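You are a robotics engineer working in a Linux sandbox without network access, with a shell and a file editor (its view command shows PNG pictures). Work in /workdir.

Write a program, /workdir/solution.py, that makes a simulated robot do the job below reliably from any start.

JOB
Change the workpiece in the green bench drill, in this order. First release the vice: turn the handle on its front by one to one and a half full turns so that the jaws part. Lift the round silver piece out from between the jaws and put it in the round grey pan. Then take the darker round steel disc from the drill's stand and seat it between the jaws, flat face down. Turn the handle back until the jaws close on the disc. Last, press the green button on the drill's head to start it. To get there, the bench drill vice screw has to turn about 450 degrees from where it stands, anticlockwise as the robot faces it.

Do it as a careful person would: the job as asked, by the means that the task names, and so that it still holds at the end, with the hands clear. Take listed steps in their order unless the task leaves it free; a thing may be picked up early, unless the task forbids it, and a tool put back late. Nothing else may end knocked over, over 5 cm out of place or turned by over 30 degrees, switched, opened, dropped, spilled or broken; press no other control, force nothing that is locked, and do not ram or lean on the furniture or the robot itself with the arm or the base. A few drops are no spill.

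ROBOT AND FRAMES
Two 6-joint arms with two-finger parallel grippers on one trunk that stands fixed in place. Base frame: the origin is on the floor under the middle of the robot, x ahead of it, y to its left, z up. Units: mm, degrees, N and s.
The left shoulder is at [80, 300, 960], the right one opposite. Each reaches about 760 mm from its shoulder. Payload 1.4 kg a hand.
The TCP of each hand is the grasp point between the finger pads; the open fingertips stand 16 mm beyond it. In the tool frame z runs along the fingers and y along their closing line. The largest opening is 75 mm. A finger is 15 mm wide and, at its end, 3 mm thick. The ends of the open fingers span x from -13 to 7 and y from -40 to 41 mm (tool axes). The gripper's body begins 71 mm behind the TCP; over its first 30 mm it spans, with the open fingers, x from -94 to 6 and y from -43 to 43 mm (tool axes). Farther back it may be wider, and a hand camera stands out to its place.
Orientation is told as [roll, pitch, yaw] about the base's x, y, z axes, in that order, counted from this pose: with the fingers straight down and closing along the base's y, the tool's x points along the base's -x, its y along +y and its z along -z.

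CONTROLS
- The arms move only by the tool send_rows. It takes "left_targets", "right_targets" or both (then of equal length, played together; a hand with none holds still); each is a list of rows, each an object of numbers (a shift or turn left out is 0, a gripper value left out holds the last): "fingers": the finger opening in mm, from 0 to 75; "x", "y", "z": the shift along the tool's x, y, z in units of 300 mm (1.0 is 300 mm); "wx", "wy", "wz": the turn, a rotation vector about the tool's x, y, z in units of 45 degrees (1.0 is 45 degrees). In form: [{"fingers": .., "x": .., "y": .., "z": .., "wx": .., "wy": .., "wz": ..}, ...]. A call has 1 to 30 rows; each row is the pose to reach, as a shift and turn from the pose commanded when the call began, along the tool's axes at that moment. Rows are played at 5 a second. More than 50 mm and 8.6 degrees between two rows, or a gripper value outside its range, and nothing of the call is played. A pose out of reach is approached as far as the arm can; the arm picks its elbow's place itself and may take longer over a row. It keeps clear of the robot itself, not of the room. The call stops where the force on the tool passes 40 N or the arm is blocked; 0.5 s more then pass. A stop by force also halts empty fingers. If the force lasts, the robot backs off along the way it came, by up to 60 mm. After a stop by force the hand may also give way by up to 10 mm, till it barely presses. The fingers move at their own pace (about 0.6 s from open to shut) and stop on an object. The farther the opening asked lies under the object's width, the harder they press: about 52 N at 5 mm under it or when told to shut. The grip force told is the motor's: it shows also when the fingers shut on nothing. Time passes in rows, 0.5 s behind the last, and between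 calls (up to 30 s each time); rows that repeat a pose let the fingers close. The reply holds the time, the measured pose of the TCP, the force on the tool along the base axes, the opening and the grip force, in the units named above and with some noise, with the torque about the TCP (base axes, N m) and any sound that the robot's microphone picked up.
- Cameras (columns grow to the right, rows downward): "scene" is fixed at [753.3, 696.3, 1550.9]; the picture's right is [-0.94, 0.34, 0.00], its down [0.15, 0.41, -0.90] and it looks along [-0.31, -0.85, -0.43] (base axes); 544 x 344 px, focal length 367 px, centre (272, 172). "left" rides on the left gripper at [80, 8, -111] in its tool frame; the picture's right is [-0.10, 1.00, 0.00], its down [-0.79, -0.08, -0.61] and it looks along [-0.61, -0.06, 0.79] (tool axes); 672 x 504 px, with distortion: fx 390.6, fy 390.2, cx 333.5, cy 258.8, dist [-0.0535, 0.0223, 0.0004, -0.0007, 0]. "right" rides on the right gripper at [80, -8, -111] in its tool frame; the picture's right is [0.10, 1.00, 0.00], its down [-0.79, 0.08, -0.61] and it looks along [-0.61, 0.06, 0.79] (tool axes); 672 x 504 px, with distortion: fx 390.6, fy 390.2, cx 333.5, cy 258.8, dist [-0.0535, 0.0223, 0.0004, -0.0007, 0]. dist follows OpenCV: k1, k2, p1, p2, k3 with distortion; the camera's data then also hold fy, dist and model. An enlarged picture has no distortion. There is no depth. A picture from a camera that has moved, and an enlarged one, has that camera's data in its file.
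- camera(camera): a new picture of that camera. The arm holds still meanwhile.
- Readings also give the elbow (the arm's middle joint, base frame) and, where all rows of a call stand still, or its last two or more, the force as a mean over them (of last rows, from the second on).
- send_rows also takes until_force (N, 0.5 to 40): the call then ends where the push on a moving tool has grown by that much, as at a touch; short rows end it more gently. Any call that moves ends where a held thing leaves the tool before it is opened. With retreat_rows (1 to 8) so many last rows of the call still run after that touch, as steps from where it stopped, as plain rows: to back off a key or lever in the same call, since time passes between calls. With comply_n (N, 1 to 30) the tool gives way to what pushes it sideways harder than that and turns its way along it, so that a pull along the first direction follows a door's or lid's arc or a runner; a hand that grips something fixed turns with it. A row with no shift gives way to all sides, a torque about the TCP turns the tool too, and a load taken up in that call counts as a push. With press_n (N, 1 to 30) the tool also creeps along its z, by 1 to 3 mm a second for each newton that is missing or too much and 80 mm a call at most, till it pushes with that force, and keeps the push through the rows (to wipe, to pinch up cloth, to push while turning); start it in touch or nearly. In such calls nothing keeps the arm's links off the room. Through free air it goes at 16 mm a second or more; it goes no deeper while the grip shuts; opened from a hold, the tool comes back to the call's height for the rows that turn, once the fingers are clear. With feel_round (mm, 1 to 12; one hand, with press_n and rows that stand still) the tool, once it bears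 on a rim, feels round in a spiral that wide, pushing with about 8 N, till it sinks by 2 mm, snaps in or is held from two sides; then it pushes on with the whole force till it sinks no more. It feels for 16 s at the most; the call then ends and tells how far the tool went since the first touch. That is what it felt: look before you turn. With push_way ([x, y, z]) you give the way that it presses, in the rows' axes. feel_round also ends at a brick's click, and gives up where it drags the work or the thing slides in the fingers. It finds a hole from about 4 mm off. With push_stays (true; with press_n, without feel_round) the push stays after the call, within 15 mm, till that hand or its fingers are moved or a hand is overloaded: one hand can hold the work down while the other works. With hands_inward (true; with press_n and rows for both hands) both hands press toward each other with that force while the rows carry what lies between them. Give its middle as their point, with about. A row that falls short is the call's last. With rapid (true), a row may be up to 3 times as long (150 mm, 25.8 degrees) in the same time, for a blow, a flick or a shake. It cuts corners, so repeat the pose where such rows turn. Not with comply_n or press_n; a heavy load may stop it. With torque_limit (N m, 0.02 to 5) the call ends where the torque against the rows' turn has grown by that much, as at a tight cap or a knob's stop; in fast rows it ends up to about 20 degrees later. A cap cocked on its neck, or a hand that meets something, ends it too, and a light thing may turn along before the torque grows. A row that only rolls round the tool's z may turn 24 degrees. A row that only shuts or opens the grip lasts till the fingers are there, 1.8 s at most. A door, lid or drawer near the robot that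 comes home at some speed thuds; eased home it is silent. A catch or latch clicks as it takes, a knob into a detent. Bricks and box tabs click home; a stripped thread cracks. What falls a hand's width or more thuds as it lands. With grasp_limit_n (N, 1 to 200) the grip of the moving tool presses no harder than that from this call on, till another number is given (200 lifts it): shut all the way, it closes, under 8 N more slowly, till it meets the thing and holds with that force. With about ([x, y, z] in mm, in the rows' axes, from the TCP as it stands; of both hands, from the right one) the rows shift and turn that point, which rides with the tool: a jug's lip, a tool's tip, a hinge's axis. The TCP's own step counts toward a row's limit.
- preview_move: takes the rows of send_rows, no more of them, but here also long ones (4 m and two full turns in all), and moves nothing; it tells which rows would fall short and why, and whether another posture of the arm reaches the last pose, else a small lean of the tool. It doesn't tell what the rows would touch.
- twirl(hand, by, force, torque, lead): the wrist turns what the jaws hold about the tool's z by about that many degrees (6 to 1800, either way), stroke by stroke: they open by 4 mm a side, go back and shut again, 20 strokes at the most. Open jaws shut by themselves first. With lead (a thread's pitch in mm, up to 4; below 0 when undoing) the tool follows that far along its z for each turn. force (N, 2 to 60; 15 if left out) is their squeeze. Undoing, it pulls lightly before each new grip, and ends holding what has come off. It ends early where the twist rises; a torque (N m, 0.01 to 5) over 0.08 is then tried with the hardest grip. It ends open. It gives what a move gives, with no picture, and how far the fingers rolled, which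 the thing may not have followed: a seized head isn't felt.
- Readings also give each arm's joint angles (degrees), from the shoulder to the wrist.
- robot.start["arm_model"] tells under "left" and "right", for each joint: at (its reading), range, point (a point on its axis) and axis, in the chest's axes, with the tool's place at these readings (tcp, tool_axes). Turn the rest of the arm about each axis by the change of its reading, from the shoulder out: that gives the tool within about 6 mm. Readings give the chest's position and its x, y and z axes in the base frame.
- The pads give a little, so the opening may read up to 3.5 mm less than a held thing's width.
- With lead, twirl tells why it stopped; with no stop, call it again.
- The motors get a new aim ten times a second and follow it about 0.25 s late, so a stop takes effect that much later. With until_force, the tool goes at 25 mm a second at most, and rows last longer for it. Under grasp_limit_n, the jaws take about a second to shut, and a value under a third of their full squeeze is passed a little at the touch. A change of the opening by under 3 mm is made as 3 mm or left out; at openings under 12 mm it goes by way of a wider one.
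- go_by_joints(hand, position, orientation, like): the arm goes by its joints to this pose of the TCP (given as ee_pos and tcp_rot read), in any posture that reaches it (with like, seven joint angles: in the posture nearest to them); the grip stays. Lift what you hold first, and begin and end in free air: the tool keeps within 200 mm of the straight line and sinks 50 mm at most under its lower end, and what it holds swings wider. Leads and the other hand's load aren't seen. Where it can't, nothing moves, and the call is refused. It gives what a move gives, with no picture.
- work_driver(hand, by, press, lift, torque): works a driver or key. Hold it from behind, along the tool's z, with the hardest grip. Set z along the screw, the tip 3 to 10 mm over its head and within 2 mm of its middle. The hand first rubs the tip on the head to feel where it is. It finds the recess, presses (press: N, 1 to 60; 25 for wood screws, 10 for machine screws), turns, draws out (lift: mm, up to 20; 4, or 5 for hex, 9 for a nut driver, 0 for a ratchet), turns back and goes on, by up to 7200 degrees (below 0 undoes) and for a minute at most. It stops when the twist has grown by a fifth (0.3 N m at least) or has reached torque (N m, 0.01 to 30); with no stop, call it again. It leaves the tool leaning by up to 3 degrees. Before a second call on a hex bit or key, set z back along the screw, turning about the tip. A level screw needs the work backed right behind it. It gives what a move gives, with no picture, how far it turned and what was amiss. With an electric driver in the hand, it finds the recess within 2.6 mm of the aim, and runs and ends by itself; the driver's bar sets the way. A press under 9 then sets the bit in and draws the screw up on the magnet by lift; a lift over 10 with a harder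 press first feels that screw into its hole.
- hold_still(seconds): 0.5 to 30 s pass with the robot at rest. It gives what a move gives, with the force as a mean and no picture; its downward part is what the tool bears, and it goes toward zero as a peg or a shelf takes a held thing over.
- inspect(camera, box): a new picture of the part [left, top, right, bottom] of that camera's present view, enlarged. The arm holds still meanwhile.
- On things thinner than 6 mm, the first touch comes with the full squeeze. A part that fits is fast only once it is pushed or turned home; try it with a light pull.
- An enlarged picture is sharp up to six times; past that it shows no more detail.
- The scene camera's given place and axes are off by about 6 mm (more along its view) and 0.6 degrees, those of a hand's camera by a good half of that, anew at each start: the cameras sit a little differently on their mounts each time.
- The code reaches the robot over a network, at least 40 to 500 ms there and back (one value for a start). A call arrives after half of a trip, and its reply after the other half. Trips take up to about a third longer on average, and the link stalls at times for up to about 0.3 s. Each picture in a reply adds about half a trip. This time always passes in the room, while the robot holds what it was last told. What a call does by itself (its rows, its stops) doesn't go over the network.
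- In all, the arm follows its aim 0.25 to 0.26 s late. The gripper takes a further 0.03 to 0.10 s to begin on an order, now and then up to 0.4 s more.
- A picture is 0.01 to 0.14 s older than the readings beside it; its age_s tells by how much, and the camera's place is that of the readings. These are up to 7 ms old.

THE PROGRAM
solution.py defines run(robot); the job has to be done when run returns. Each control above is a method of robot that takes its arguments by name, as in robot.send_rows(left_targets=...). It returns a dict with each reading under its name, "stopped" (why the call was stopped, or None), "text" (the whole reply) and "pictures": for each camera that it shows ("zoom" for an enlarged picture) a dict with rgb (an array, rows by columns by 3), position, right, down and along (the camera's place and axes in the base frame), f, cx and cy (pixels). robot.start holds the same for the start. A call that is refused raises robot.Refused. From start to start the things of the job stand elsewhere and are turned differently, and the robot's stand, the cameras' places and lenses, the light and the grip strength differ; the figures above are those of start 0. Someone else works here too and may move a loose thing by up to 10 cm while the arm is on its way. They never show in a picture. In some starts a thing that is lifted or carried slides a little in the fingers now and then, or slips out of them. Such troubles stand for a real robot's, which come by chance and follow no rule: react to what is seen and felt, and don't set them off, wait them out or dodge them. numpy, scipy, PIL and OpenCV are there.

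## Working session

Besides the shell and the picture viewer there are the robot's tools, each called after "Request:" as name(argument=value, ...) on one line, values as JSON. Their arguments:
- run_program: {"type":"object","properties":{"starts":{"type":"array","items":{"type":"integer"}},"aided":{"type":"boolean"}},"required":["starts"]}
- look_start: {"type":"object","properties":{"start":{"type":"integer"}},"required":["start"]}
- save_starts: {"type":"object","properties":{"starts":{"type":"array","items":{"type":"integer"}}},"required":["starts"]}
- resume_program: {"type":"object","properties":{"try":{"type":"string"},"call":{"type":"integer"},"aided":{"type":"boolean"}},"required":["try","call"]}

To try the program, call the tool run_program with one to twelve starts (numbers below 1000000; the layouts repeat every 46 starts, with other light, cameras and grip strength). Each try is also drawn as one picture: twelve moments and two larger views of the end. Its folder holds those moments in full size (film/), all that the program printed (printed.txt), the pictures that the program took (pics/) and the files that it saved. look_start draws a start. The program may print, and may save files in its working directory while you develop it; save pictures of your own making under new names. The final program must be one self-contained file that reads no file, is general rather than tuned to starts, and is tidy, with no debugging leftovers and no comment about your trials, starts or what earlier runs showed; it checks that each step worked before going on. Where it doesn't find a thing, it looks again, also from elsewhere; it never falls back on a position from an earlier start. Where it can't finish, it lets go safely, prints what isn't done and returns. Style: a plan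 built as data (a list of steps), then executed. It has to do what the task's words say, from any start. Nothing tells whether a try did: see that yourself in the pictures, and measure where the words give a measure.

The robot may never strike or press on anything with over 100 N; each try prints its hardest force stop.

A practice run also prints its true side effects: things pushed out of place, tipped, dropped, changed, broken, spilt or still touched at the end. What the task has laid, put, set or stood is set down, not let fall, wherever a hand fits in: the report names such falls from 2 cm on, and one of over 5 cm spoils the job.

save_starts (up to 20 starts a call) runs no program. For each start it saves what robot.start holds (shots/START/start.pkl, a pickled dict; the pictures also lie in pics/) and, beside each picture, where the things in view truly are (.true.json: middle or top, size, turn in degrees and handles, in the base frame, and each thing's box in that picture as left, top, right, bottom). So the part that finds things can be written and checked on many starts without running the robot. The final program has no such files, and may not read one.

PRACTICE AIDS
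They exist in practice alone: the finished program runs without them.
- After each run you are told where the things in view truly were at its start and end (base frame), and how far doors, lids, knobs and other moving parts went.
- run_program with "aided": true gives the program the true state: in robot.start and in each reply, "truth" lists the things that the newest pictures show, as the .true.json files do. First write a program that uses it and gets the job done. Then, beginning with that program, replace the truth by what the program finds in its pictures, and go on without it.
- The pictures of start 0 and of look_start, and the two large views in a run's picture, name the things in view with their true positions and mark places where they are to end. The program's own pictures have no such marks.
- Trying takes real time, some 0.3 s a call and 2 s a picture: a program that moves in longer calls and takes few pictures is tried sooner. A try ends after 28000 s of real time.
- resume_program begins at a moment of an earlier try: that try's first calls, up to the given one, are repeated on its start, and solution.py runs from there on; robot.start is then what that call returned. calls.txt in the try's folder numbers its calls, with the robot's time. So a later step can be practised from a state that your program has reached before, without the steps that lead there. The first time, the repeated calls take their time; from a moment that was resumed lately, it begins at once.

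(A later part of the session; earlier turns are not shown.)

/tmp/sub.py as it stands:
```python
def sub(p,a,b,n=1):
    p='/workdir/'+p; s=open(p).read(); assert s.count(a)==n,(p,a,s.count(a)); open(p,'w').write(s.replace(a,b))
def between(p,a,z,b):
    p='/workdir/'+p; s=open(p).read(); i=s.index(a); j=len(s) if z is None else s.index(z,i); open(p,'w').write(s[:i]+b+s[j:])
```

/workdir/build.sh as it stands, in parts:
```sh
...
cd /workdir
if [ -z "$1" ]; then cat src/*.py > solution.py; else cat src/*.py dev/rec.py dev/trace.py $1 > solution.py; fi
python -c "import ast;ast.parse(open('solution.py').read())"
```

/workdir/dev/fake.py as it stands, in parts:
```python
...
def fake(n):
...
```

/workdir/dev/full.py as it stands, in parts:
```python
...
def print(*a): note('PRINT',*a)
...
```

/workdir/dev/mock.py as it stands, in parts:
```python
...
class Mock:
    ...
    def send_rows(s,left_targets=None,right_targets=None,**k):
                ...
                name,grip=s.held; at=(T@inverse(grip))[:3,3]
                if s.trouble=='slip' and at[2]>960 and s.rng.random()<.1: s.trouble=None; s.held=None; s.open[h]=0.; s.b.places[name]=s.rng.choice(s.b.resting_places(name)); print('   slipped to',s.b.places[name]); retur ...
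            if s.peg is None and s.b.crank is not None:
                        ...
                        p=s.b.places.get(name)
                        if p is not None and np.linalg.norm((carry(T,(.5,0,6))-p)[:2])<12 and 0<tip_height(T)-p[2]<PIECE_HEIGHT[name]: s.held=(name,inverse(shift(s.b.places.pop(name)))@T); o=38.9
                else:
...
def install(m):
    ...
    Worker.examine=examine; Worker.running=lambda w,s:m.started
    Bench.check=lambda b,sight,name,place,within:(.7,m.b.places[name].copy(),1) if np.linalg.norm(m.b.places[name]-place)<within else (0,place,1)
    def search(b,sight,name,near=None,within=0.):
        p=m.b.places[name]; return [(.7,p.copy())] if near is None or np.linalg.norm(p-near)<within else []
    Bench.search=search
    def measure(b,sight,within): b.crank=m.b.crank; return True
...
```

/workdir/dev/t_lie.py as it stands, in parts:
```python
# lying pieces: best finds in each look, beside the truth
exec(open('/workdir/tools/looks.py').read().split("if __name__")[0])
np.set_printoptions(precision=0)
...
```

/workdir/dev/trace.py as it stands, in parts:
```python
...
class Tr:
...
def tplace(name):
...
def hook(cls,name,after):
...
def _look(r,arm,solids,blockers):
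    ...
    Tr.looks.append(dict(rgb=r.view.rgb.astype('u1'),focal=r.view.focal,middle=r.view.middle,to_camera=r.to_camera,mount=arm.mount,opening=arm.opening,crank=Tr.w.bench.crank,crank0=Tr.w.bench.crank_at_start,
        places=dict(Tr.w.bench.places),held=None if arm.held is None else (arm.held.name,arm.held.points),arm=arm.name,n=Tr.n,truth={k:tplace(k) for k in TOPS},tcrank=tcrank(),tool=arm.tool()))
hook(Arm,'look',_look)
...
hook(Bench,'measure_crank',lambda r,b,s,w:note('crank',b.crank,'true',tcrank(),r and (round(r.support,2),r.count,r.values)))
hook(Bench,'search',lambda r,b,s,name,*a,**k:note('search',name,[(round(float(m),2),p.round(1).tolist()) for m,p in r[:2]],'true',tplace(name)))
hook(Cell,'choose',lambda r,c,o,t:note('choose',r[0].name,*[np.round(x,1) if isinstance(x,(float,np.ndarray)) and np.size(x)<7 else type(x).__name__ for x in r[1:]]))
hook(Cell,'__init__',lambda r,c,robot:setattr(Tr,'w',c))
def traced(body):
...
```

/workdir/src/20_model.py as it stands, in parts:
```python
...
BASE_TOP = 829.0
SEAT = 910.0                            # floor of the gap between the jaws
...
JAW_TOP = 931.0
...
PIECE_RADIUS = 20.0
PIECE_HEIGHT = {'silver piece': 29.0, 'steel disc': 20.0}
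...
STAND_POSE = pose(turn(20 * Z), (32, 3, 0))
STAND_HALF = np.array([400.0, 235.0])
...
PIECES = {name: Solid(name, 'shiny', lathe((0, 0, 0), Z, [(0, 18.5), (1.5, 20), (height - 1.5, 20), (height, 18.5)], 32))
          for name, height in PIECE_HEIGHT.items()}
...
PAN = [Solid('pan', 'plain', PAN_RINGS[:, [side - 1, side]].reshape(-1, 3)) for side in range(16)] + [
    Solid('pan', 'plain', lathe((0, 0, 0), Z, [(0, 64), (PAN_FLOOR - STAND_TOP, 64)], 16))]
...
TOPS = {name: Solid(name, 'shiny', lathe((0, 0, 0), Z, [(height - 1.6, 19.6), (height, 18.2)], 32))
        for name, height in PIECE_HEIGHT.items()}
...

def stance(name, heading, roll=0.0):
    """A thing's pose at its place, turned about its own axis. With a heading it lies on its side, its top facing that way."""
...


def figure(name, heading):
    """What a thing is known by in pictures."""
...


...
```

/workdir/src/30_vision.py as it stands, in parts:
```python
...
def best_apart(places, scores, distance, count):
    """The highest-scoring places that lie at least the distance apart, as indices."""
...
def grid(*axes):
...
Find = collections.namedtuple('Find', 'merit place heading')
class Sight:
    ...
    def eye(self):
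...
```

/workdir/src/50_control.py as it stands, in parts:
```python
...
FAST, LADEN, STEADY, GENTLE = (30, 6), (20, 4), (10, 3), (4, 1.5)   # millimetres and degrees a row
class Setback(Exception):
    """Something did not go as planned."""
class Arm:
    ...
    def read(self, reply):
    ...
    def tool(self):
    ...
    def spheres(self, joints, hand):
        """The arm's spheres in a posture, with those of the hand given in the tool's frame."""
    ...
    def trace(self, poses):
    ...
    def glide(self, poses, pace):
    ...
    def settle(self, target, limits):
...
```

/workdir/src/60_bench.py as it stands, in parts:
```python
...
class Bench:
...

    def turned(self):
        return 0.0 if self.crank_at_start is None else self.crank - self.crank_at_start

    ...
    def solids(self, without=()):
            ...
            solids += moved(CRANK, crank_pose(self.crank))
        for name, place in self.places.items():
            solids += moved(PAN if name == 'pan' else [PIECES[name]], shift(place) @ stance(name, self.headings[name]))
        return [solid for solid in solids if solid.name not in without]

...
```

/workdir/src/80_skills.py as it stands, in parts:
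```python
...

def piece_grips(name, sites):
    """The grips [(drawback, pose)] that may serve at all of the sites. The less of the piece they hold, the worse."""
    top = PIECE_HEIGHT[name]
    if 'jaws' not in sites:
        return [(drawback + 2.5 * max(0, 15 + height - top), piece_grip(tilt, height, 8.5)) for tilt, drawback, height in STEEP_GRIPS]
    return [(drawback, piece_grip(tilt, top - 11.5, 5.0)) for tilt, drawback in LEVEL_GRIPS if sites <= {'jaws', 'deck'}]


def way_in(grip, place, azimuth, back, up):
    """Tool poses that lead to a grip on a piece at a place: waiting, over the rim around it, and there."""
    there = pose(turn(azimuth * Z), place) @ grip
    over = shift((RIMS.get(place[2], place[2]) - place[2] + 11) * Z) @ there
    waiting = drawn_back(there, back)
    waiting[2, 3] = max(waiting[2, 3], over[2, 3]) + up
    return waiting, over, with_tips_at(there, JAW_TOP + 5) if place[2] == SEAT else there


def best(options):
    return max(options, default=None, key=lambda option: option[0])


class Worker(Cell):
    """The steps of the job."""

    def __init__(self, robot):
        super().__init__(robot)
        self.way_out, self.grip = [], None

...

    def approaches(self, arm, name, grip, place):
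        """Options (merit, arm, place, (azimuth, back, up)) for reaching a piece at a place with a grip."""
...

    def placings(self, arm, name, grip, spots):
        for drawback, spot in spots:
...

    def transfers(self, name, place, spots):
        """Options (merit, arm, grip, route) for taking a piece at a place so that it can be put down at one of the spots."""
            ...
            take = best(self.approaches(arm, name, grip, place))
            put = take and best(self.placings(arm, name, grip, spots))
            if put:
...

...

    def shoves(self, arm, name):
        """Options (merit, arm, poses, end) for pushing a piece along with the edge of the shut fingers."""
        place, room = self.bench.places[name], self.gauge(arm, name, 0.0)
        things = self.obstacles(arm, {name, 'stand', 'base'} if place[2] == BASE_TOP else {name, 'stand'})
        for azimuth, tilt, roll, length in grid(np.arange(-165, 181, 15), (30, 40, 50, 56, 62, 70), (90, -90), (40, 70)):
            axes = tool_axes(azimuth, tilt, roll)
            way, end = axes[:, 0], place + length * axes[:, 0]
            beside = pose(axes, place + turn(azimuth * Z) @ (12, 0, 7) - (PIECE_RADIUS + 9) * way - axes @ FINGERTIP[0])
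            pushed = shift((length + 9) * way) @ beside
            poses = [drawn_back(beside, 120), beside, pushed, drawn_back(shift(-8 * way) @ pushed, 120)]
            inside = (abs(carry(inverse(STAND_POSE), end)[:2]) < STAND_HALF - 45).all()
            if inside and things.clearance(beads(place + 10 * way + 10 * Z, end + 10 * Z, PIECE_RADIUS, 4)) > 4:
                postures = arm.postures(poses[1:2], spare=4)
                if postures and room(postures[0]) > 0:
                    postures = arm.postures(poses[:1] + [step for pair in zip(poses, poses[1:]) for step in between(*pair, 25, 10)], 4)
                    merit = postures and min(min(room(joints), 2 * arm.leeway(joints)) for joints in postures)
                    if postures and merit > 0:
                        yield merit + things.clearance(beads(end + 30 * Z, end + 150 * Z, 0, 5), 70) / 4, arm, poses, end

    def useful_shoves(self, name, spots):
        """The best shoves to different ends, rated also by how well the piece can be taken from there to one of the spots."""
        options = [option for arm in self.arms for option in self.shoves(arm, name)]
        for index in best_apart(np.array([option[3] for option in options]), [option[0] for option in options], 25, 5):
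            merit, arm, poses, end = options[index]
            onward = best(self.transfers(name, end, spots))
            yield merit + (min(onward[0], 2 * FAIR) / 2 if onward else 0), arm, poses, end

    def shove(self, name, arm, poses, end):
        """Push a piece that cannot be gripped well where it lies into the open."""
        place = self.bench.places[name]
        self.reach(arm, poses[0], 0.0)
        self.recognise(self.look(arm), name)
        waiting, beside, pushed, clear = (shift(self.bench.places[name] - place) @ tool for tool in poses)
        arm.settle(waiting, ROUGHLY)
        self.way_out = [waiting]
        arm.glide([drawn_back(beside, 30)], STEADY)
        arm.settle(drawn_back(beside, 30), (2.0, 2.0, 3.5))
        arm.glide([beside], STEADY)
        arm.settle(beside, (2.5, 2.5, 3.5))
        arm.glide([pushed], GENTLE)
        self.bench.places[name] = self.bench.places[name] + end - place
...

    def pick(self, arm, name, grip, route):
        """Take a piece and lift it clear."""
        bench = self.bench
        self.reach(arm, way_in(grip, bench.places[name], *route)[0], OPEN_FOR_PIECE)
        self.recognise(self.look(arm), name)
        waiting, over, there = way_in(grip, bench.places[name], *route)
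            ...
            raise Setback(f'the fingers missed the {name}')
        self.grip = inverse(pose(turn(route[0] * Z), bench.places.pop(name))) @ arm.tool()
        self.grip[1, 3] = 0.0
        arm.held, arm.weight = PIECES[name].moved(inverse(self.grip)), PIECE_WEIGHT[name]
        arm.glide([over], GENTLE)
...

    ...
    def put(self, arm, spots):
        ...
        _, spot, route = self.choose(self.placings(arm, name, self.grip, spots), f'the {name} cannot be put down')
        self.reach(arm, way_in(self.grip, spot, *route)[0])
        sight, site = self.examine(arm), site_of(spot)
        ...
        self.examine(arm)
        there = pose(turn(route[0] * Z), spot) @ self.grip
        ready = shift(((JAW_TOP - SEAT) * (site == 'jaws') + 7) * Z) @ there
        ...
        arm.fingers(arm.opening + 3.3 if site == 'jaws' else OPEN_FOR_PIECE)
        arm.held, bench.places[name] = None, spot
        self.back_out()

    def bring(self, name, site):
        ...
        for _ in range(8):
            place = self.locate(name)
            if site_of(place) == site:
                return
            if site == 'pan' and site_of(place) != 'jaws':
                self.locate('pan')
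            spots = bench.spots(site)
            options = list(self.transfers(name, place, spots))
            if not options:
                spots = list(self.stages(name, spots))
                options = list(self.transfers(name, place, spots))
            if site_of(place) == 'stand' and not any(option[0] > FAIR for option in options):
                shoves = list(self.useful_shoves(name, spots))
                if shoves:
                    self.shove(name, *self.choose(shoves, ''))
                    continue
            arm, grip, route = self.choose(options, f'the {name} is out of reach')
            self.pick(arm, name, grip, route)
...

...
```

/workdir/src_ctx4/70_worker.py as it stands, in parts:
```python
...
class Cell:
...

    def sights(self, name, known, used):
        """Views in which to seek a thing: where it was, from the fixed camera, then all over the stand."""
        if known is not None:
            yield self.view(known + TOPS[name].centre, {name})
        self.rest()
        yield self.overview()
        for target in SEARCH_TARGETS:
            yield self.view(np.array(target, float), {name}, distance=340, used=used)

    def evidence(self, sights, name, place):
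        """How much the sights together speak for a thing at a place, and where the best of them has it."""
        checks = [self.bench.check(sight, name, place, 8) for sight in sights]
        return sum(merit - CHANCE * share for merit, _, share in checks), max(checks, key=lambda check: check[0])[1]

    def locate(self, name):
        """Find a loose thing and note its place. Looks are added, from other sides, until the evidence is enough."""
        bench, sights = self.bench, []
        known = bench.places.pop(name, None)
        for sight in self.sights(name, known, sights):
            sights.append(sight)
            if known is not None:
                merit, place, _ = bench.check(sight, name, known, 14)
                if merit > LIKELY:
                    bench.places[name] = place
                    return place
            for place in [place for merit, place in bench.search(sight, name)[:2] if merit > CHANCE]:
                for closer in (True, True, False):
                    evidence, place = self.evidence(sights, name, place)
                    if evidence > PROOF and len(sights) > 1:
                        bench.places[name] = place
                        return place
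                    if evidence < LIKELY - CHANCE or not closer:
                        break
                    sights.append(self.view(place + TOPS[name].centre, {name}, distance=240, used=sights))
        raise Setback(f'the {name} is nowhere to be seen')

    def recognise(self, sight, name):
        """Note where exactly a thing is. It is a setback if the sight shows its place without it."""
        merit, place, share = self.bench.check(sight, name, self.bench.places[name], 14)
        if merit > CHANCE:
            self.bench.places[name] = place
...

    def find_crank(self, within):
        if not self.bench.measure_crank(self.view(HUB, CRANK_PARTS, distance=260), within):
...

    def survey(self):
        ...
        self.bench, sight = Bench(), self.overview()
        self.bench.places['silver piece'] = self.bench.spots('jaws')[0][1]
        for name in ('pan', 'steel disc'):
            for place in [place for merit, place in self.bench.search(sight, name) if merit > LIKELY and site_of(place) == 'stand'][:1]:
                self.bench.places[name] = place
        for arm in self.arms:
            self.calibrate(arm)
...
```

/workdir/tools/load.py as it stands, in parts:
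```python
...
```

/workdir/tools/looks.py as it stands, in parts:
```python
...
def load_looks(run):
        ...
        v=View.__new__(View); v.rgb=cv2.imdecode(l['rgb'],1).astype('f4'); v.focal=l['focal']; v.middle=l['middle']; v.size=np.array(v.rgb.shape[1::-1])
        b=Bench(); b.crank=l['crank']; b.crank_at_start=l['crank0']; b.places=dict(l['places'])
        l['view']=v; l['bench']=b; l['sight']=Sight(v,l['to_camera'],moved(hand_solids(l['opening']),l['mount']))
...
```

View /workdir/v/a.png

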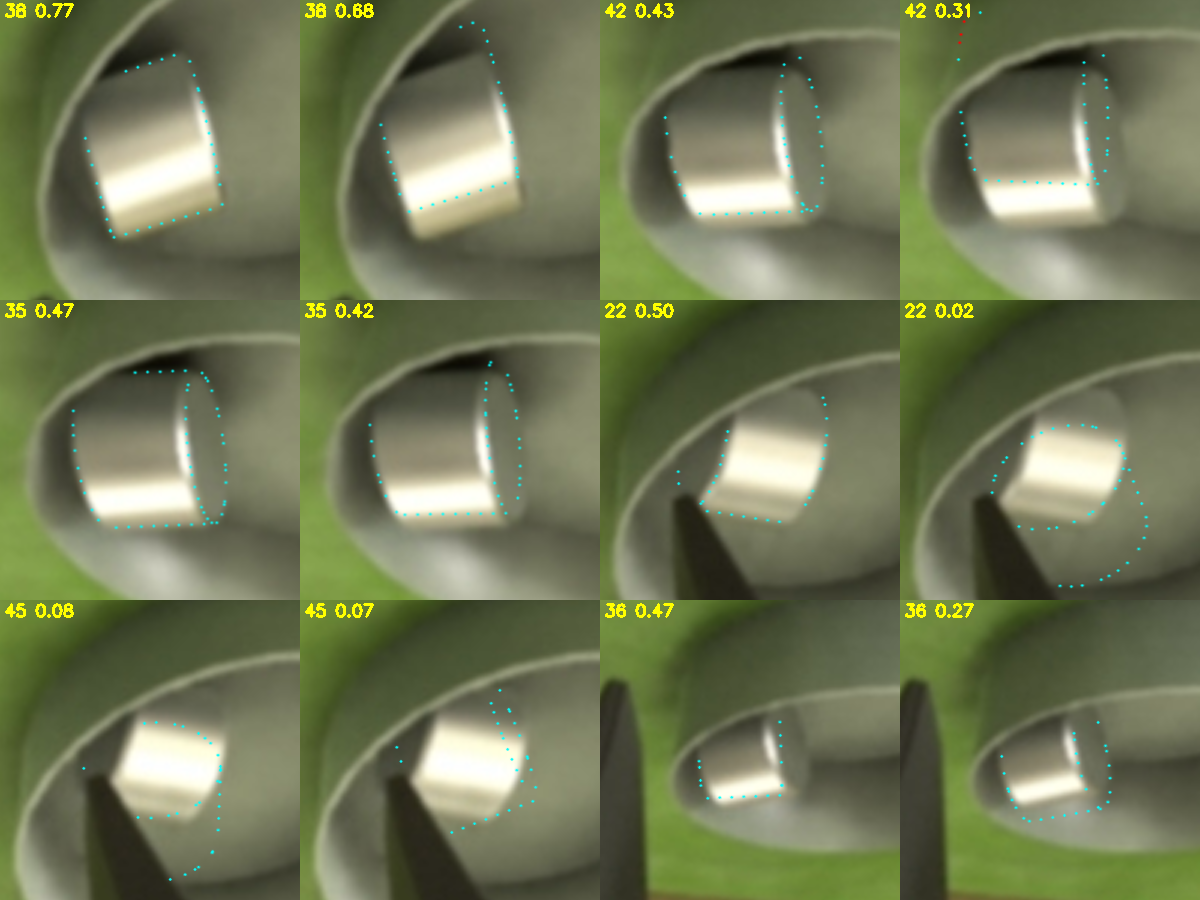

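```bash
cd /workdir; python - <<'E'
exec(open('/tmp/sub.py').read())
p='src/60_bench.py'
sub(p,'''    def turned(self):''','''    def pose(self, name):
        return shift(self.places[name]) @ stance(name, self.headings[name])

    def turned(self):''')
sub(p,'''        for name, place in self.places.items():
            solids += moved(PAN if name == 'pan' else [PIECES[name]], shift(place) @ stance(name, self.headings[name]))''','''        for name in self.places:
            solids += moved(PAN if name == 'pan' else [PIECES[name]], self.pose(name))''')
p='src/20_model.py'
between(p,"def stance(name","def figure",'''def stance(name, heading):
    """A thing's pose at its place. With a heading it lies on its side, its top facing that way and its x axis down."""
    if heading is None:
        return np.eye(4)
    return pose(turn(heading * Z) @ turn(90 * Y), PIECE_RADIUS * Z) @ shift(-PIECE_HEIGHT[name] / 2 * Z)


''')
p='src/70_worker.py'
between(p,"    def sights(self","    def find_crank",'''    def sights(self, name, known, used):
        """Views in which to seek a thing: where it was, from the fixed camera, then in the pan and all over the stand."""
        if known is not None:
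            yield self.view(known + TOPS[name].centre, {name})
        self.rest()
        yield self.overview()
        pan = [self.bench.places['pan'] + 30 * Z] if 'pan' in self.bench.places else []
        for target in pan + SEARCH_TARGETS:
            yield self.view(np.array(target, float), {name}, distance=340, used=used)

    def evidence(self, sights, name, find):
        """How much the sights together speak for a find, and how the best of them has it."""
        checks = [self.bench.check(sight, name, find.place, find.heading, 8) for sight in sights]
        clearest = max((find for find, _ in checks), key=lambda find: find.merit)
        return clearest._replace(merit=sum(find.merit - CHANCE * share for find, share in checks))

    def locate(self, name):
        """Find a loose thing and note how it rests. Looks are added, from other sides, until the evidence is enough."""
        bench, sights = self.bench, []
        known = bench.places.pop(name, None)
        for sight in self.sights(name, known, sights):
            sights.append(sight)
            if known is not None:
                find, _ = bench.check(sight, name, known, bench.headings[name], 14)
                if find.merit > LIKELY:
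                    return bench.note(name, find.place, find.heading)
            suspects = [find for find in bench.search(sight, name)[:4] if find.merit > CHANCE]
            for closer in (True, True, True, False) if suspects else ():
                find = max((self.evidence(sights, name, find) for find in suspects), key=lambda find: find.merit)
                if find.merit > PROOF and len(sights) > 1:
                    return bench.note(name, find.place, find.heading)
                if find.merit < LIKELY - CHANCE or not closer:
                    break
                sights.append(self.view(find.place + TOPS[name].centre, {name}, distance=240, used=sights))
                suspects += bench.search(sights[-1], name, find.place, 40)[:2]
        raise Setback(f'the {name} is nowhere to be seen')

    def recognise(self, sight, name):
        """Note where exactly a thing is. It is a setback if the sight shows its place without it."""
        bench = self.bench
        find, share = bench.check(sight, name, bench.places[name], bench.headings[name], 14)
        if find.merit > CHANCE:
            bench.note(name, find.place, find.heading)
        elif share > 0.5 and find.merit < CHANCE / 2:
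            raise Setback(f'the {name} is no longer where it was')

''')
sub(p,'''            for place in [place for merit, place in self.bench.search(sight, name) if merit > LIKELY and site_of(place) == 'stand'][:1]:
                self.bench.places[name] = place
''','''            finds = [find for find in self.bench.search(sight, name, kinds=[STANDING]) if site_of(find.place) == 'stand']
            if finds and finds[0].merit > LIKELY:
                self.bench.note(name, finds[0].place)
''')
sub(p,"self.bench.places['silver piece'] = self.bench.spots('jaws')[0][1]","self.bench.note('silver piece', self.bench.spots('jaws')[0][1])")
p='src/80_skills.py'
between(p,"def piece_grips(","def best(",'''def piece_grips(name, sites):
    """The grips [(drawback, pose)] that may serve at all of the sites. The less of the piece they hold, the worse."""
    top = PIECE_HEIGHT[name]
    steep = [(drawback + 2.5 * max(0, 15 + height - top), piece_grip(tilt, height, 8.5)) for tilt, drawback, height in STEEP_GRIPS]
    level = [(drawback, piece_grip(tilt, top - 11.5, 5.0)) for tilt, drawback in LEVEL_GRIPS]
    return steep * ('jaws' not in sites) + level * (sites <= {'jaws', 'deck'})


def sides(name, heading):
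    """The sides [(drawback, pose in its frame)] from which a piece can be taken. One that lies rolls aside for a finger."""
    if heading is None:
        return [(0, pose(turn(azimuth * Z))) for azimuth in range(-165, 181, 15)]
    return [(abs(aside) + abs(roll) / 5, shift(aside * Y) @ swing(flip * X, PIECES[name].centre) @ pose(turn(roll * Z)))
            for flip, roll, aside in grid((0, 180), (0, -20, 20), (0, -6, 6, -11, 11))]


def way_in(grip, piece, side, back, up):
    """Tool poses that lead to a grip on a piece in a pose: waiting, over the rim around it, and there."""
    lying = piece[2, 2] < 0.5
    floor, there = round(piece[2, 3] - PIECE_RADIUS * lying), piece @ side @ grip
    over = shift((max(RIMS.get(floor, 0) - floor, 30 * lying) + 11) * Z) @ there
    waiting = drawn_back(there, back)
    waiting[2, 3] = max(waiting[2, 3], over[2, 3]) + up
    return waiting, over, with_tips_at(there, JAW_TOP + 5) if floor == SEAT else there


''')
between(p,"    def approaches(self","    def placings",'''    def approaches(self, arm, name, grip, place, heading=None):
        """Options (merit, arm, place, (side, back, up)) for reaching a piece at a place with a grip."""
        room, near, far = self.gauge(arm, name, OPEN_FOR_PIECE), self.obstacles(arm, {name}), self.obstacles(arm, clutter=True)
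        load = np.c_[carry(inverse(grip), lathe((0, 0, 0), Z, [(6, 18), (PIECE_HEIGHT[name], 18)], 12)), np.full(24, 2)]
        hand, piece = np.r_[hand_spheres(OPEN_FOR_PIECE, arm.camera), load], shift(place) @ stance(name, heading)
        for drawback, side in sides(name, heading):
            _, over, there = way_in(grip, piece, side, 0, 0)
            postures = arm.postures([there, over], spare=4)
            inner = min(map(room, postures)) if postures else 0
            for back, up in ((70, 4), (110, 4), (110, 35), (150, 20), (45, 45)) if inner > 0 else ():
                waiting = way_in(grip, piece, side, back, up)[0]
                outer = arm.postures(between(over, waiting, 25, 10), spare=4)
                if outer:
                    passage = min(min(room(joints), 3 * near.clearance(arm.spheres(joints, load)[:24], 7)) for joints in outer)
                    aloft = far.clearance(arm.spheres(outer[-1], hand), 20)
                    seen = carry(arm.mount @ inverse(waiting), place + PIECE_HEIGHT[name] * Z)
                    framed = np.clip(30 + np.degrees(np.arctan2(seen[1], seen[2])), 0, 10)
                    if min(passage, aloft) > 0:
                        leeway = min(map(arm.leeway, postures + outer))
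                        merit = min(inner, passage, 2 * leeway) + aloft / 4 + min(leeway, 25) / 3 + framed - back / 60
                        yield merit - drawback, arm, place, (side, back, up)

''')
between(p,"    def transfers(self","            put = take",'''    def transfers(self, name, place, spots, heading=None):
        """Options (merit, arm, grip, route) for taking a piece at a place so that it can be stood at one of the spots."""
        sites = {site_of(spot) for _, spot in spots} | ({site_of(place)} if heading is None else set())
        for arm, (drawback, grip) in itertools.product(self.arms, piece_grips(name, sites)):
            take = best(self.approaches(arm, name, grip, place, heading))
''')
sub(p,"self.reach(arm, way_in(grip, bench.places[name], *route)[0], OPEN_FOR_PIECE)","self.reach(arm, way_in(grip, bench.pose(name), *route)[0], OPEN_FOR_PIECE)")
sub(p,"way_in(grip, bench.places[name], *route)\n","way_in(grip, bench.pose(name), *route)\n")
sub(p,'''        self.grip = inverse(pose(turn(route[0] * Z), bench.places.pop(name))) @ arm.tool()
        self.grip[1, 3] = 0.0
''','''        self.grip = inverse(bench.pose(name) @ route[0]) @ arm.tool()
        self.grip[1, 3] = 0.0
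        del bench.places[name]
''')
sub(p,"way_in(self.grip, spot, *route)","way_in(self.grip, shift(spot), *route)",2)
sub(p,"there = pose(turn(route[0] * Z), spot) @ self.grip","there = shift(spot) @ route[0] @ self.grip")
sub(p,"        arm.held, bench.places[name] = None, spot\n","        arm.held = None\n        bench.note(name, spot)\n")
between(p,"            place = self.locate(name)","                shoves = list",'''            self.locate(name)
            place, heading = bench.places[name], bench.headings[name]
            if site_of(place) == site and heading is None:
                return
            if site == 'pan' and site_of(place) != 'jaws':
                self.locate('pan')
            spots = bench.spots(site)
            options = list(self.transfers(name, place, spots, heading))
            if not options:
                spots = list(self.stages(name, spots))
                options = list(self.transfers(name, place, spots, heading))
            if site_of(place) == 'stand' and heading is None and not any(option[0] > FAIR for option in options):
''')
# dev hooks
p='dev/trace.py'
sub(p,"[(round(float(m),2),p.round(1).tolist()) for m,p in r[:2]]","[(round(float(m),2),p.round(1).tolist(),h and round(h)) for m,p,h in r[:2]]")
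sub(p,"places=dict(Tr.w.bench.places),","places=dict(Tr.w.bench.places),headings=dict(Tr.w.bench.headings),")
sub(p,"hook(Cell,'__init__'","hook(Cell,'evidence',lambda r,c,s,name,f:note('evidence',len(s),r.merit,r.place,r.heading))\nhook(Cell,'locate',lambda r,c,name:note('located',name,c.bench.places[name],c.bench.headings[name],'true',tplace(name)))\nhook(Cell,'__init__'")
sub('tools/looks.py',"b.places=dict(l['places'])","b.places=dict(l['places']); b.headings.update(l.get('headings',{}))")
p='dev/mock.py'
between(p,"    Bench.check=","    Bench.search=search",'''    Bench.check=lambda b,sight,name,place,heading,within:(Find(.7,m.b.places[name].copy(),m.b.headings[name]),1) if np.linalg.norm(m.b.places[name]-place)<within else (Find(0,place,heading),1)
    def search(b,sight,name,near=None,within=np.inf,kinds=None):
        p=m.b.places[name]; return [Find(.7,p.copy(),m.b.headings[name])] if near is None or np.linalg.norm(p-near)<within else []
''')
sub(p,"s.b.places[name]=s.rng.choice(s.b.resting_places(name)); print('   slipped to',s.b.places[name])","R=s.b.resting_places(name); s.b.note(name,s.rng.choice(R[np.linalg.norm((R-at)[:,:2],axis=1)<130]),s.rng.uniform(0,180)); print('   slipped to',name,s.b.places[name],round(s.b.headings[name]))")
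sub(p,"if p is not None and np.linalg.norm((carry(T,(.5,0,6))-p)[:2])<12 and 0<tip_height(T)-p[2]<PIECE_HEIGHT[name]: s.held=(name,inverse(shift(s.b.places.pop(name)))@T); o=38.9",
"""if p is not None and np.linalg.norm((carry(T,(.5,0,6))-p)[:2])<(12 if s.b.headings[name] is None else 22) and 0<tip_height(T)-p[2]<PIECE_HEIGHT[name]:
                            G=inverse(s.b.pose(name))@T; G=G if G[2,2]<0 else swing(180*X,PIECES[name].centre)@G
                            if s.b.headings[name] is not None: G=shift(-(G[:3,3]@G[:3,1])*G[:3,1])@G
                            s.held=(name,G); o=38.9; del s.b.places[name]; s.b.headings[name]=None""")
E
cat > dev/plan7.py <<'E'
# reach of a piece lying at random places
exec(open('/workdir/dev/fake.py').read())
K=int(sys.argv[1]); tot=[]
for n in [int(a) for a in sys.argv[2:]]:
    w=fake(n); b=w.bench; b.crank+=450; rng=np.random.default_rng(n); name='silver piece'; del b.places[name]
    R=b.resting_places(name); R=R[(np.linalg.norm((R-(-200,0,0))[:,:2],axis=1)<170)&(R[:,2]!=910)]; out=[]
    for k in range(K):
        p=rng.choice(R[R[:,2]==774] if k%3==0 else R)
        if p[2]==774 and np.linalg.norm((p-b.places['pan'])[:2])>38: p=np.r_[(b.places['pan']+38*unit((p-b.places['pan'])*(1,1,0)))[:2],774]
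        h=rng.uniform(0,180); b.note(name,p,h); spots=b.spots('pan'); m=best(w.transfers(name,p,spots,h)); how='D'
        if not m: m=best(w.transfers(name,p,b.spots('deck')[:1],h)); how='S'
        out.append(f"{p[0]:.0f},{p[1]:.0f},{site_of(p)[0]}/{h:.0f}:"+(f'{how}{m[0]:.0f}' if m else 'NONE')); tot.append(bool(m))
    print(n,*out,flush=True)
print(np.mean(tot))
E
export OMP_NUM_THREADS=1; (timeout 550 python dev/plan7.py 9 0 1 5 19 17 39 7 21 > /tmp/m1.txt 2>&1 &) ; timeout 500 python dev/mock.py 0 slip 1 2 13 2>&1 | cut -c1-900; sleep 20; cat /tmp/m1.txt
```

```text
0 {'silver': 'pan', 'steel ': 'jaws'} most 459 gap 40.0 started True calls 189 looks 50 worst (15.1, 76) cpu 23 []
1 {'steel ': 'stand', 'silver': 'deck'} most 448 gap 47.9 started False calls 81 looks 27 worst (9.2, 55) cpu 44 ['   slipped to silver piece [-92.  24. 928.] 97', 'setback: the left arm was stopped: left the tool', 'setback: the silver piece is out of reach', 'setback: the silver piece is out of reach', 'setback: the silver piece is out of reach', 'setback: the silver piece is out of reach', 'setback: the silver piece is out of reach', 'setback: the silver piece is out of reach', 'not done: put the silver piece in the pan; seat the steel disc between the jaws; close the jaws on the disc; start the drill; draw the hands back']
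2 {'steel ': 'stand', 'silver': 'stand'} most 462 gap 48.1 started False calls 84 looks 27 worst (19.7, 58) cpu 85 ['   slipped to silver piece [ 56. -32. 829.] 118', 'setback: the right arm was stopped: left the tool', 'setback: the silver piece is out of reach', 'setback: the silver piece is out of reach', 'setback: the silver piece is out of reach', 'setback: the silver piece is out of reach', 'setback: the silver piece is out of reach', 'setback: the silver piece is out of reach', 'not done: put the silver piece in the pan; seat the steel disc between the jaws; close the jaws on the disc; start the drill; draw the hands back']
13 {'steel ': 'stand', 'silver': 'deck'} most 467 gap 48.2 started False calls 79 looks 25 worst (17.1, 23) cpu 67 ['   slipped to silver piece [-98.  33. 928.] 177', 'setback: the right arm was stopped: left the tool', 'setback: the silver piece is out of reach', 'setback: the silver piece is out of reach', 'setback: the silver piece is out of reach', 'setback: the silver piece is out of reach', 'setback: the silver piece is out of reach', 'setback: the silver piece is out of reach', 'not done: put the silver piece in the pan; seat the steel disc between the jaws; close the jaws on the disc; start the drill; draw the hands back']
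0 -184,-120,p/49:NONE -115,137,s/7:NONE -341,46,s/146:D5 -249,-129,p/164:S36 -209,162,s/131:NONE -140,102,s/98:NONE -205,-164,p/147:S21 -205,-164,p/0:S21 -196,44,s/6:NONE
1 -231,-52,p/171:NONE -158,45,s/26:NONE -89,24,d/56:NONE -196,-64,p/76:NONE -255,90,s/74:S7 -86,9,d/99:NONE -261,-91,p/136:NONE -323,-97,s/97:D16 -92,33,d/142:NONE
5 -169,-94,p/145:S7 -98,9,d/93:NONE -116,141,s/10:NONE -196,-133,p/69:NONE -172,142,s/8:NONE -216,87,s/9:NONE -208,-112,p/117:NONE -143,-112,p/42:NONE -275,40,s/175:D28
19 -189,-48,p/167:NONE -184,22,s/49:NONE -216,-78,p/56:NONE -231,-69,p/129:NONE -160,-78,p/97:NONE -107,24,d/56:NONE -201,-45,p/167:NONE -198,-45,p/79:NONE -104,33,d/110:NONE
17 -248,-85,p/29:NONE -83,9,d/100:NONE -125,-33,d/39:NONE -275,-79,p/69:NONE -272,-100,p/110:NONE -197,35,s/133:NONE -300,-132,p/46:NONE -341,-60,s/109:NONE -288,40,s/180:NONE
39 -148,-81,p/97:NONE -201,140,s/24:NONE -266,61,s/104:NONE -201,-52,p/142:NONE -162,-94,p/41:NONE -305,-18,s/169:NONE -191,-111,p/138:NONE -167,-36,d/119:NONE -200,8,s/41:NONE
7 -226,-69,p/161:NONE -114,146,s/140:NONE -83,42,d/54:NONE -283,-74,p/157:S4 -268,-47,p/148:NONE -363,-34,s/143:D29 -292,-80,p/55:NONE -190,75,s/50:NONE -140,30,d/80:NONE
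21 -271,-124,p/109:S42 -137,36,d/128:D7 -183,-62,s/114:NONE -289,-145,p/177:S45 -262,75,s/20:NONE -161,-63,s/172:NONE -226,-133,p/35:NONE -140,149,s/121:NONE -175,34,s/38:NONE
0.18055555555555555
```

```bash
cd /workdir; python - <<'E'
exec(open('/tmp/sub.py').read())
p='src/80_skills.py'
between(p,"    def shoves(self","    def pick(self",'''    def shoves(self, arm, name):
        """Ways (from, to, end) of pushing a standing piece along with the edge of the shut fingers."""
        place = self.bench.places[name]
        things = self.obstacles(arm, {name, 'stand', 'base'} if place[2] == BASE_TOP else {name, 'stand'})
        for azimuth, tilt, roll, length in grid(np.arange(-165, 181, 15), (30, 40, 50, 56, 62, 70), (90, -90), (40, 70)):
            axes = tool_axes(azimuth, tilt, roll)
            way, end = axes[:, 0], place + length * axes[:, 0]
            beside = pose(axes, place + turn(azimuth * Z) @ (12, 0, 7) - (PIECE_RADIUS + 9) * way - axes @ FINGERTIP[0])
            inside = (abs(carry(inverse(STAND_POSE), end)[:2]) < STAND_HALF - 45).all()
            if inside and things.clearance(beads(place + 10 * way + 10 * Z, end + 10 * Z, PIECE_RADIUS, 4)) > 4:
                yield beside, shift((length + 9) * way) @ beside, end

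    def tippings(self, name):
        """Ways (from, to, end) of tipping a lying piece onto its face with the shut fingertips."""
        bench, half = self.bench, PIECE_HEIGHT[name] / 2
        for heading in (bench.headings[name], bench.headings[name] + 180):
            way = turn(heading * Z) @ X
            end = bench.places[name] + (half + PIECE_RADIUS) * way
            if np.linalg.norm((bench.resting_places(name) - end) * (1, 1, 9), axis=1).min() < 10:
                for azimuth, tilt, roll in grid(np.arange(-105, 106, 15), (15, 30, 45, 60, 70), (0, 90, -90)):
                    axes = tool_axes(heading + azimuth, tilt, roll)
                    beside = pose(axes, bench.places[name] + 28 * Z - (half + 14) * way - axes @ FINGERTIP.mean(0))
                    yield beside, shift((2 * half + 14) * way + 11 * Z) @ beside, end

    def pushes(self, arm, name):
        """Options (merit, arm, poses, end) for getting a piece to stand, or to stand more in the open."""
        lying, room = self.bench.headings[name] is not None, self.gauge(arm, name, 0.0)
        things, start = self.obstacles(arm, {name, 'stand', 'base', 'pan'}), self.gauge(arm, None, 0.0) if lying else room
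        for beside, pushed, end in self.tippings(name) if lying else self.shoves(arm, name):
            postures = arm.postures([beside], spare=4)
            if postures and start(postures[0]) > 0:
                poses = [drawn_back(beside, 120), beside, pushed, drawn_back(shift(8 * unit(beside[:3, 3] - pushed[:3, 3])) @ pushed, 120)]
                postures = arm.postures(poses[:1] + [step for pair in zip(poses, poses[1:]) for step in between(*pair, 25, 10)], 4)
                merit = postures and min(min(room(joints), 2 * arm.leeway(joints)) for joints in postures)
                if postures and merit > 0:
                    yield merit + things.clearance(beads(end + 30 * Z, end + 150 * Z, 0, 5), 70) / 4, arm, poses, end

    def useful_pushes(self, name, spots):
        """The best pushes to different ends, rated also by how well the piece can be taken from there to one of the spots."""
        options = [option for arm in self.arms for option in self.pushes(arm, name)]
        for index in best_apart(np.array([option[3] for option in options]), [option[0] for option in options], 25, 5):
            merit, arm, poses, end = options[index]
            onward = best(self.transfers(name, end, spots))
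            yield merit + (min(onward[0], 2 * FAIR) / 2 if onward else 0), arm, poses, end

    def push(self, name, arm, poses, end):
        """Push a piece that cannot be gripped well as it is, so that it stands at the end."""
        place = self.bench.places[name]
        self.reach(arm, poses[0], 0.0)
        self.recognise(self.look(arm), name)
        waiting, beside, pushed, clear = (shift(self.bench.places[name] - place) @ tool for tool in poses)
        arm.settle(waiting, ROUGHLY)
        self.way_out = [waiting]
        arm.glide([drawn_back(beside, 30)], STEADY)
        arm.settle(drawn_back(beside, 30), (2.0, 2.0, 3.5))
        arm.glide([beside], STEADY)
        arm.settle(beside, (2.5, 2.5, 2.5))
        arm.glide([pushed], GENTLE)
        self.bench.note(name, self.bench.places[name] + end - place)
        self.way_out = [clear @ shift(120 * Z), clear]
        self.back_out()

''')
between(p,"            if site_of(place) == 'stand' and heading is None and","            arm, grip, route =",'''            if (site_of(place) == 'stand' or heading is not None) and not any(option[0] > FAIR for option in options):
                pushes = list(self.useful_pushes(name, spots))
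                if pushes:
                    self.push(name, *self.choose(pushes, ''))
                    continue
''')
sub('dev/plan6.py','useful_shoves','useful_pushes')
sub('dev/plan7.py',"        out.append(","        s=best(o for a in w.arms for o in w.pushes(a,name))\n        if s and (not m or m[0]<FAIR): m=s; how='T'\n        out.append(")
E
sed -i 's/            if not options:\n                spots = list(self.stages/X/' src/80_skills.py
export OMP_NUM_THREADS=1; (timeout 550 python dev/plan7.py 9 0 1 5 19  > /tmp/m1.txt 2>&1 &) ; timeout 550 python dev/plan7.py 9 17 39 7 21; sleep 3; cat /tmp/m1.txt
```

```text
17 -248,-85,p/29:NONE -83,9,d/100:T27 -125,-33,d/39:T28 -275,-79,p/69:NONE -272,-100,p/110:T29 -197,35,s/133:T18 -300,-132,p/46:NONE -341,-60,s/109:NONE -288,40,s/180:T31
39 -148,-81,p/97:T2 -201,140,s/24:NONE -266,61,s/104:T30 -201,-52,p/142:T6 -162,-94,p/41:T24 -305,-18,s/169:T37 -191,-111,p/138:NONE -167,-36,d/119:NONE -200,8,s/41:NONE
7 -226,-69,p/161:NONE -114,146,s/140:NONE -83,42,d/54:NONE -283,-74,p/157:T29 -268,-47,p/148:NONE -363,-34,s/143:D29 -292,-80,p/55:T24 -190,75,s/50:T29 -140,30,d/80:T28
21 -271,-124,p/109:S42 -137,36,d/128:T28 -183,-62,s/114:T18 -289,-145,p/177:S45 -262,75,s/20:T30 -161,-63,s/172:T16 -226,-133,p/35:NONE -140,149,s/121:T36 -175,34,s/38:T15
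0.6388888888888888
0 -184,-120,p/49:NONE -115,137,s/7:T37 -341,46,s/146:T38 -249,-129,p/164:S36 -209,162,s/131:T38 -140,102,s/98:T23 -205,-164,p/147:S21 -205,-164,p/0:S21 -196,44,s/6:T18
1 -231,-52,p/171:T18 -158,45,s/26:T22 -89,24,d/56:T28 -196,-64,p/76:NONE -255,90,s/74:T38 -86,9,d/99:T28 -261,-91,p/136:T23 -323,-97,s/97:T38 -92,33,d/142:NONE
5 -169,-94,p/145:T35 -98,9,d/93:T28 -116,141,s/10:T38 -196,-133,p/69:NONE -172,142,s/8:T38 -216,87,s/9:T30 -208,-112,p/117:T33 -143,-112,p/42:NONE -275,40,s/175:D28
19 -189,-48,p/167:T19 -184,22,s/49:NONE -216,-78,p/56:T10 -231,-69,p/129:NONE -160,-78,p/97:NONE -107,24,d/56:T28 -201,-45,p/167:T19 -198,-45,p/79:T17 -104,33,d/110:T28
0.7777777777777778
```

```bash
cd /workdir; p(){ awk -F'[][]' -v a=$2 -v b=$3 '$2>=a && $2<=b' runs/$1/trace.txt | cut -c1-${4:-200}; }; p 018_start39 147 162 170 | grep -v "  follow"; echo; p 018_start17 126 136 170 | grep -v "  follow"
```

```text
[157] settle False [-0.4  1.4  6.4]
[158] fingers 0.0 -> 0.0 tool [-145.3   -9.   933.8] F [ 0.3 -1.7  6.8]
[158] PRINT setback: the fingers missed the steel disc
[160] fingers 58.0 -> 57.4 tool [-145.4  -10.6  933.6] F [-0.7 -1.9  5.7]
[161] choose right [24.6 39.4 29.7 77.5 94.9  9.8]

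[127] fingers 58.0 -> 58.0 tool [-270.1 -116.3  799.9] F [-1.2 -0.   0.7]
[128] choose right [  8.8  50.1  48.4  51.9  79.2 -19.4]
[130] look#26 right sup 0.33 313 nudge [ 1.6  0.7  3.  -0.2  0.2 -0.3] tool [-335.6  -43.4  924.4]
[130] search silver piece [(0.72, [-267.9, -117.4, 774.0]), (0.43, [-266.5, -115.4, 774.0])] true (array([-264.1, -117.1,  774. ]), 0)
[130] PRINT done: put the silver piece in the pan
[130] choose right [ 28.6  51.7  40.9  71.9  84.2 -21.9]
[132] look#27 right sup 0.38 166 nudge [-1.6 -0.7 -3.1  0.1 -0.1 -0. ] tool [-244.4  101.8  930.5]
[132] search steel disc [(0.0, [-194.9, 81.3, 770.0]), (0.0, [-189.0, 73.1, 770.0])] true (array([-187.9,   71.3,  770. ]), 0)
[132] search steel disc [(0.27, [-115.0, -280.2, 770.0]), (0.22, [-130.7, -287.4, 770.0])] true (array([-187.9,   71.3,  770. ]), 0)
[132] search steel disc [(0.27, [-115.0, -280.2, 770.0])] true (array([-187.9,   71.3,  770. ]), 0)
[132] search steel disc [(0.26, [-127.3, -285.9, 770.0])] true (array([-187.9,   71.3,  770. ]), 0)
[132] PRINT setback: there is nowhere to look from
[135] search steel disc [(0.31, [-189.0, 72.4, 770.0]), (0.0, [-188.6, 16.9, 770.0])] true (array([-187.9,   71.3,  770. ]), 0)
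[135] search steel disc [(0.31, [-189.0, 72.4, 770.0])] true (array([-187.9,   71.3,  770. ]), 0)
[135] choose left [35.7 41.  73.7 34.9 93.4  3.5]
```

```bash
cd /workdir; p(){ awk -F'[][]' -v a=$2 -v b=$3 '$2>=a && $2<=b' runs/$1/trace.txt | cut -c1-${4:-200}; }; p 018_start39 131 149 230 | grep -v "follow 1 "; p 018_start39 162 165 | grep search; python tools/looks.py 018_start39 30 31 32 33
```

```text
[131]   follow 7 miss [ 0.7 -1.8  4.4] dq [ 0.2 -0.6  0.5 -0.4 -0.   0.1] F [-12.1  -6.1  -3.4] 39.2 (array([-145. ,   -2.8,  944. ]), 1) believed [-145.1   -1.8  943.5]
[132] look#28 left sup 0.38 542 nudge [ 0.3 -0.2  0.2  0.1  0.  -0.1] tool [-152.6   -6.5  963. ]
[132] in hand 0.42 57 [ 0.1  0.1 -0.1 -0.1  0.2  0.1]
[133]   follow 2 miss [ 0.1 -0.5  5.2] dq [ 0.1 -0.5 -0.   0.1  0.1 -0. ] F [-1.4 -0.7 -0.5] 39.2 (array([-145. ,   -2.8,  940. ]), 1) believed [-145.8   -0.4  940.3]
[134] settle True [-0. -1.  0.]
[135]   follow 3 miss [2.5 0.1 3. ] dq [ 0.1  0.1 -0.5 -0.2  0.   0. ] F [4.1 2.6 1.5] 39.2 (array([-143.7,   -2.3,  928. ]), 1) believed [-143.3   -0.9  928.1]
[136]   follow 2 miss [3.5 1.8 6.7] dq [-0.  -0.  -0.6 -0.7 -0.1 -0. ] F [-4.9 -2.2  2.1] 39.2 (array([-141. ,   -1.3,  928. ]), 2) believed [-142.1    0.9  926.9]
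[137] fingers 58.0 -> 58.2 tool [-149.    -4.   947.3] F [ 0.1 -0.3 -0.4]
[138]   follow 9 miss [ 0.6  1.8 -1.3] dq [-0.   0.4 -0.3 -0.1  0.2 -0.2] F [8.  4.8 2.2]
[138] choose left [31.1 29.7 60.8 43.4 79.1 -8.1]
[139]   follow 3 miss [ 2.2 -0.4  2.1] dq [ 0.2  0.  -0.3 -0.3 -0.  -0. ] F [ 1.5 -0.5 -1.9]
[140] look#29 left sup 0.38 540 nudge [ 1.5 -1.2 -0.3 -0.1  0.1  0.1] tool [-266.   -55.3 1043.8]
[140] search steel disc [(0.6, [-142.5, -1.0, 928.0]), (0.56, [-143.2, -1.0, 928.0])] true (array([-141.9,   -0.9,  928. ]), 0)
[140] choose right ndarray tuple
[141]   follow 12 miss [-0.2 -1.4  1. ] dq [ 0.1 -0.3  0.2  0.1 -0.1 -0.3] F [-0.6 -2.  -1. ]
[142]   follow 19 miss [ 1.2 -1.2  1. ] dq [-0.2 -0.4  0.4 -0.  -0.1  0.3] F [-0.4  4.3  0.2]
[143] look#30 right sup 0.48 474 nudge [ 1.4  1.6  0.4  0.  -0.2 -0. ] tool [-176.8  -66.2  961.3]
[143] settle True [ 2.6 -1.4 -0.6]
[144]   follow 7 miss [-1.   1.   1.2] dq [ 0.2  0.2 -0.1 -0.7  0.4 -0.3] F [ 0.1 -5.5 -0.3]
[145] look#31 right sup 0.45 372 nudge [-1.2 -1.   2.1 -0.1 -0.3  0. ] tool [-148.    -5.1  957.7]
[146] settle True [-0.5  0.3 -0.2]
[147]   follow 2 miss [-0.5  2.5 10.3] dq [ 0.  -0.5 -0.1 -1.4 -0.1 -0.3] F [ 0.2 -0.3  3.7]
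[163] search steel disc [(0.01, [-132.3, -3.5, 928.0]), (0.0, [-154.4, -5.4, 928.0])] true (array([-92.2,  -3.1, 928. ]), 0)
[163] search steel disc [(0.46, [-92.7, -3.6, 928.0]), (0.27, [-304.8, 126.2, 770.0])] true (array([-92.2,  -3.1, 928. ]), 0)
[163] search steel disc [(0.46, [-92.7, -3.6, 928.0])] true (array([-92.2,  -3.1, 928. ]), 0)
[165] search steel disc [(0.46, [-92.7, -3.6, 928.0])] true (array([-92.2,  -3.1, 928. ]), 0)
[165] search steel disc [(0.63, [-93.2, -3.0, 928.0])] true (array([-92.2,  -3.1, 928. ]), 0)
```

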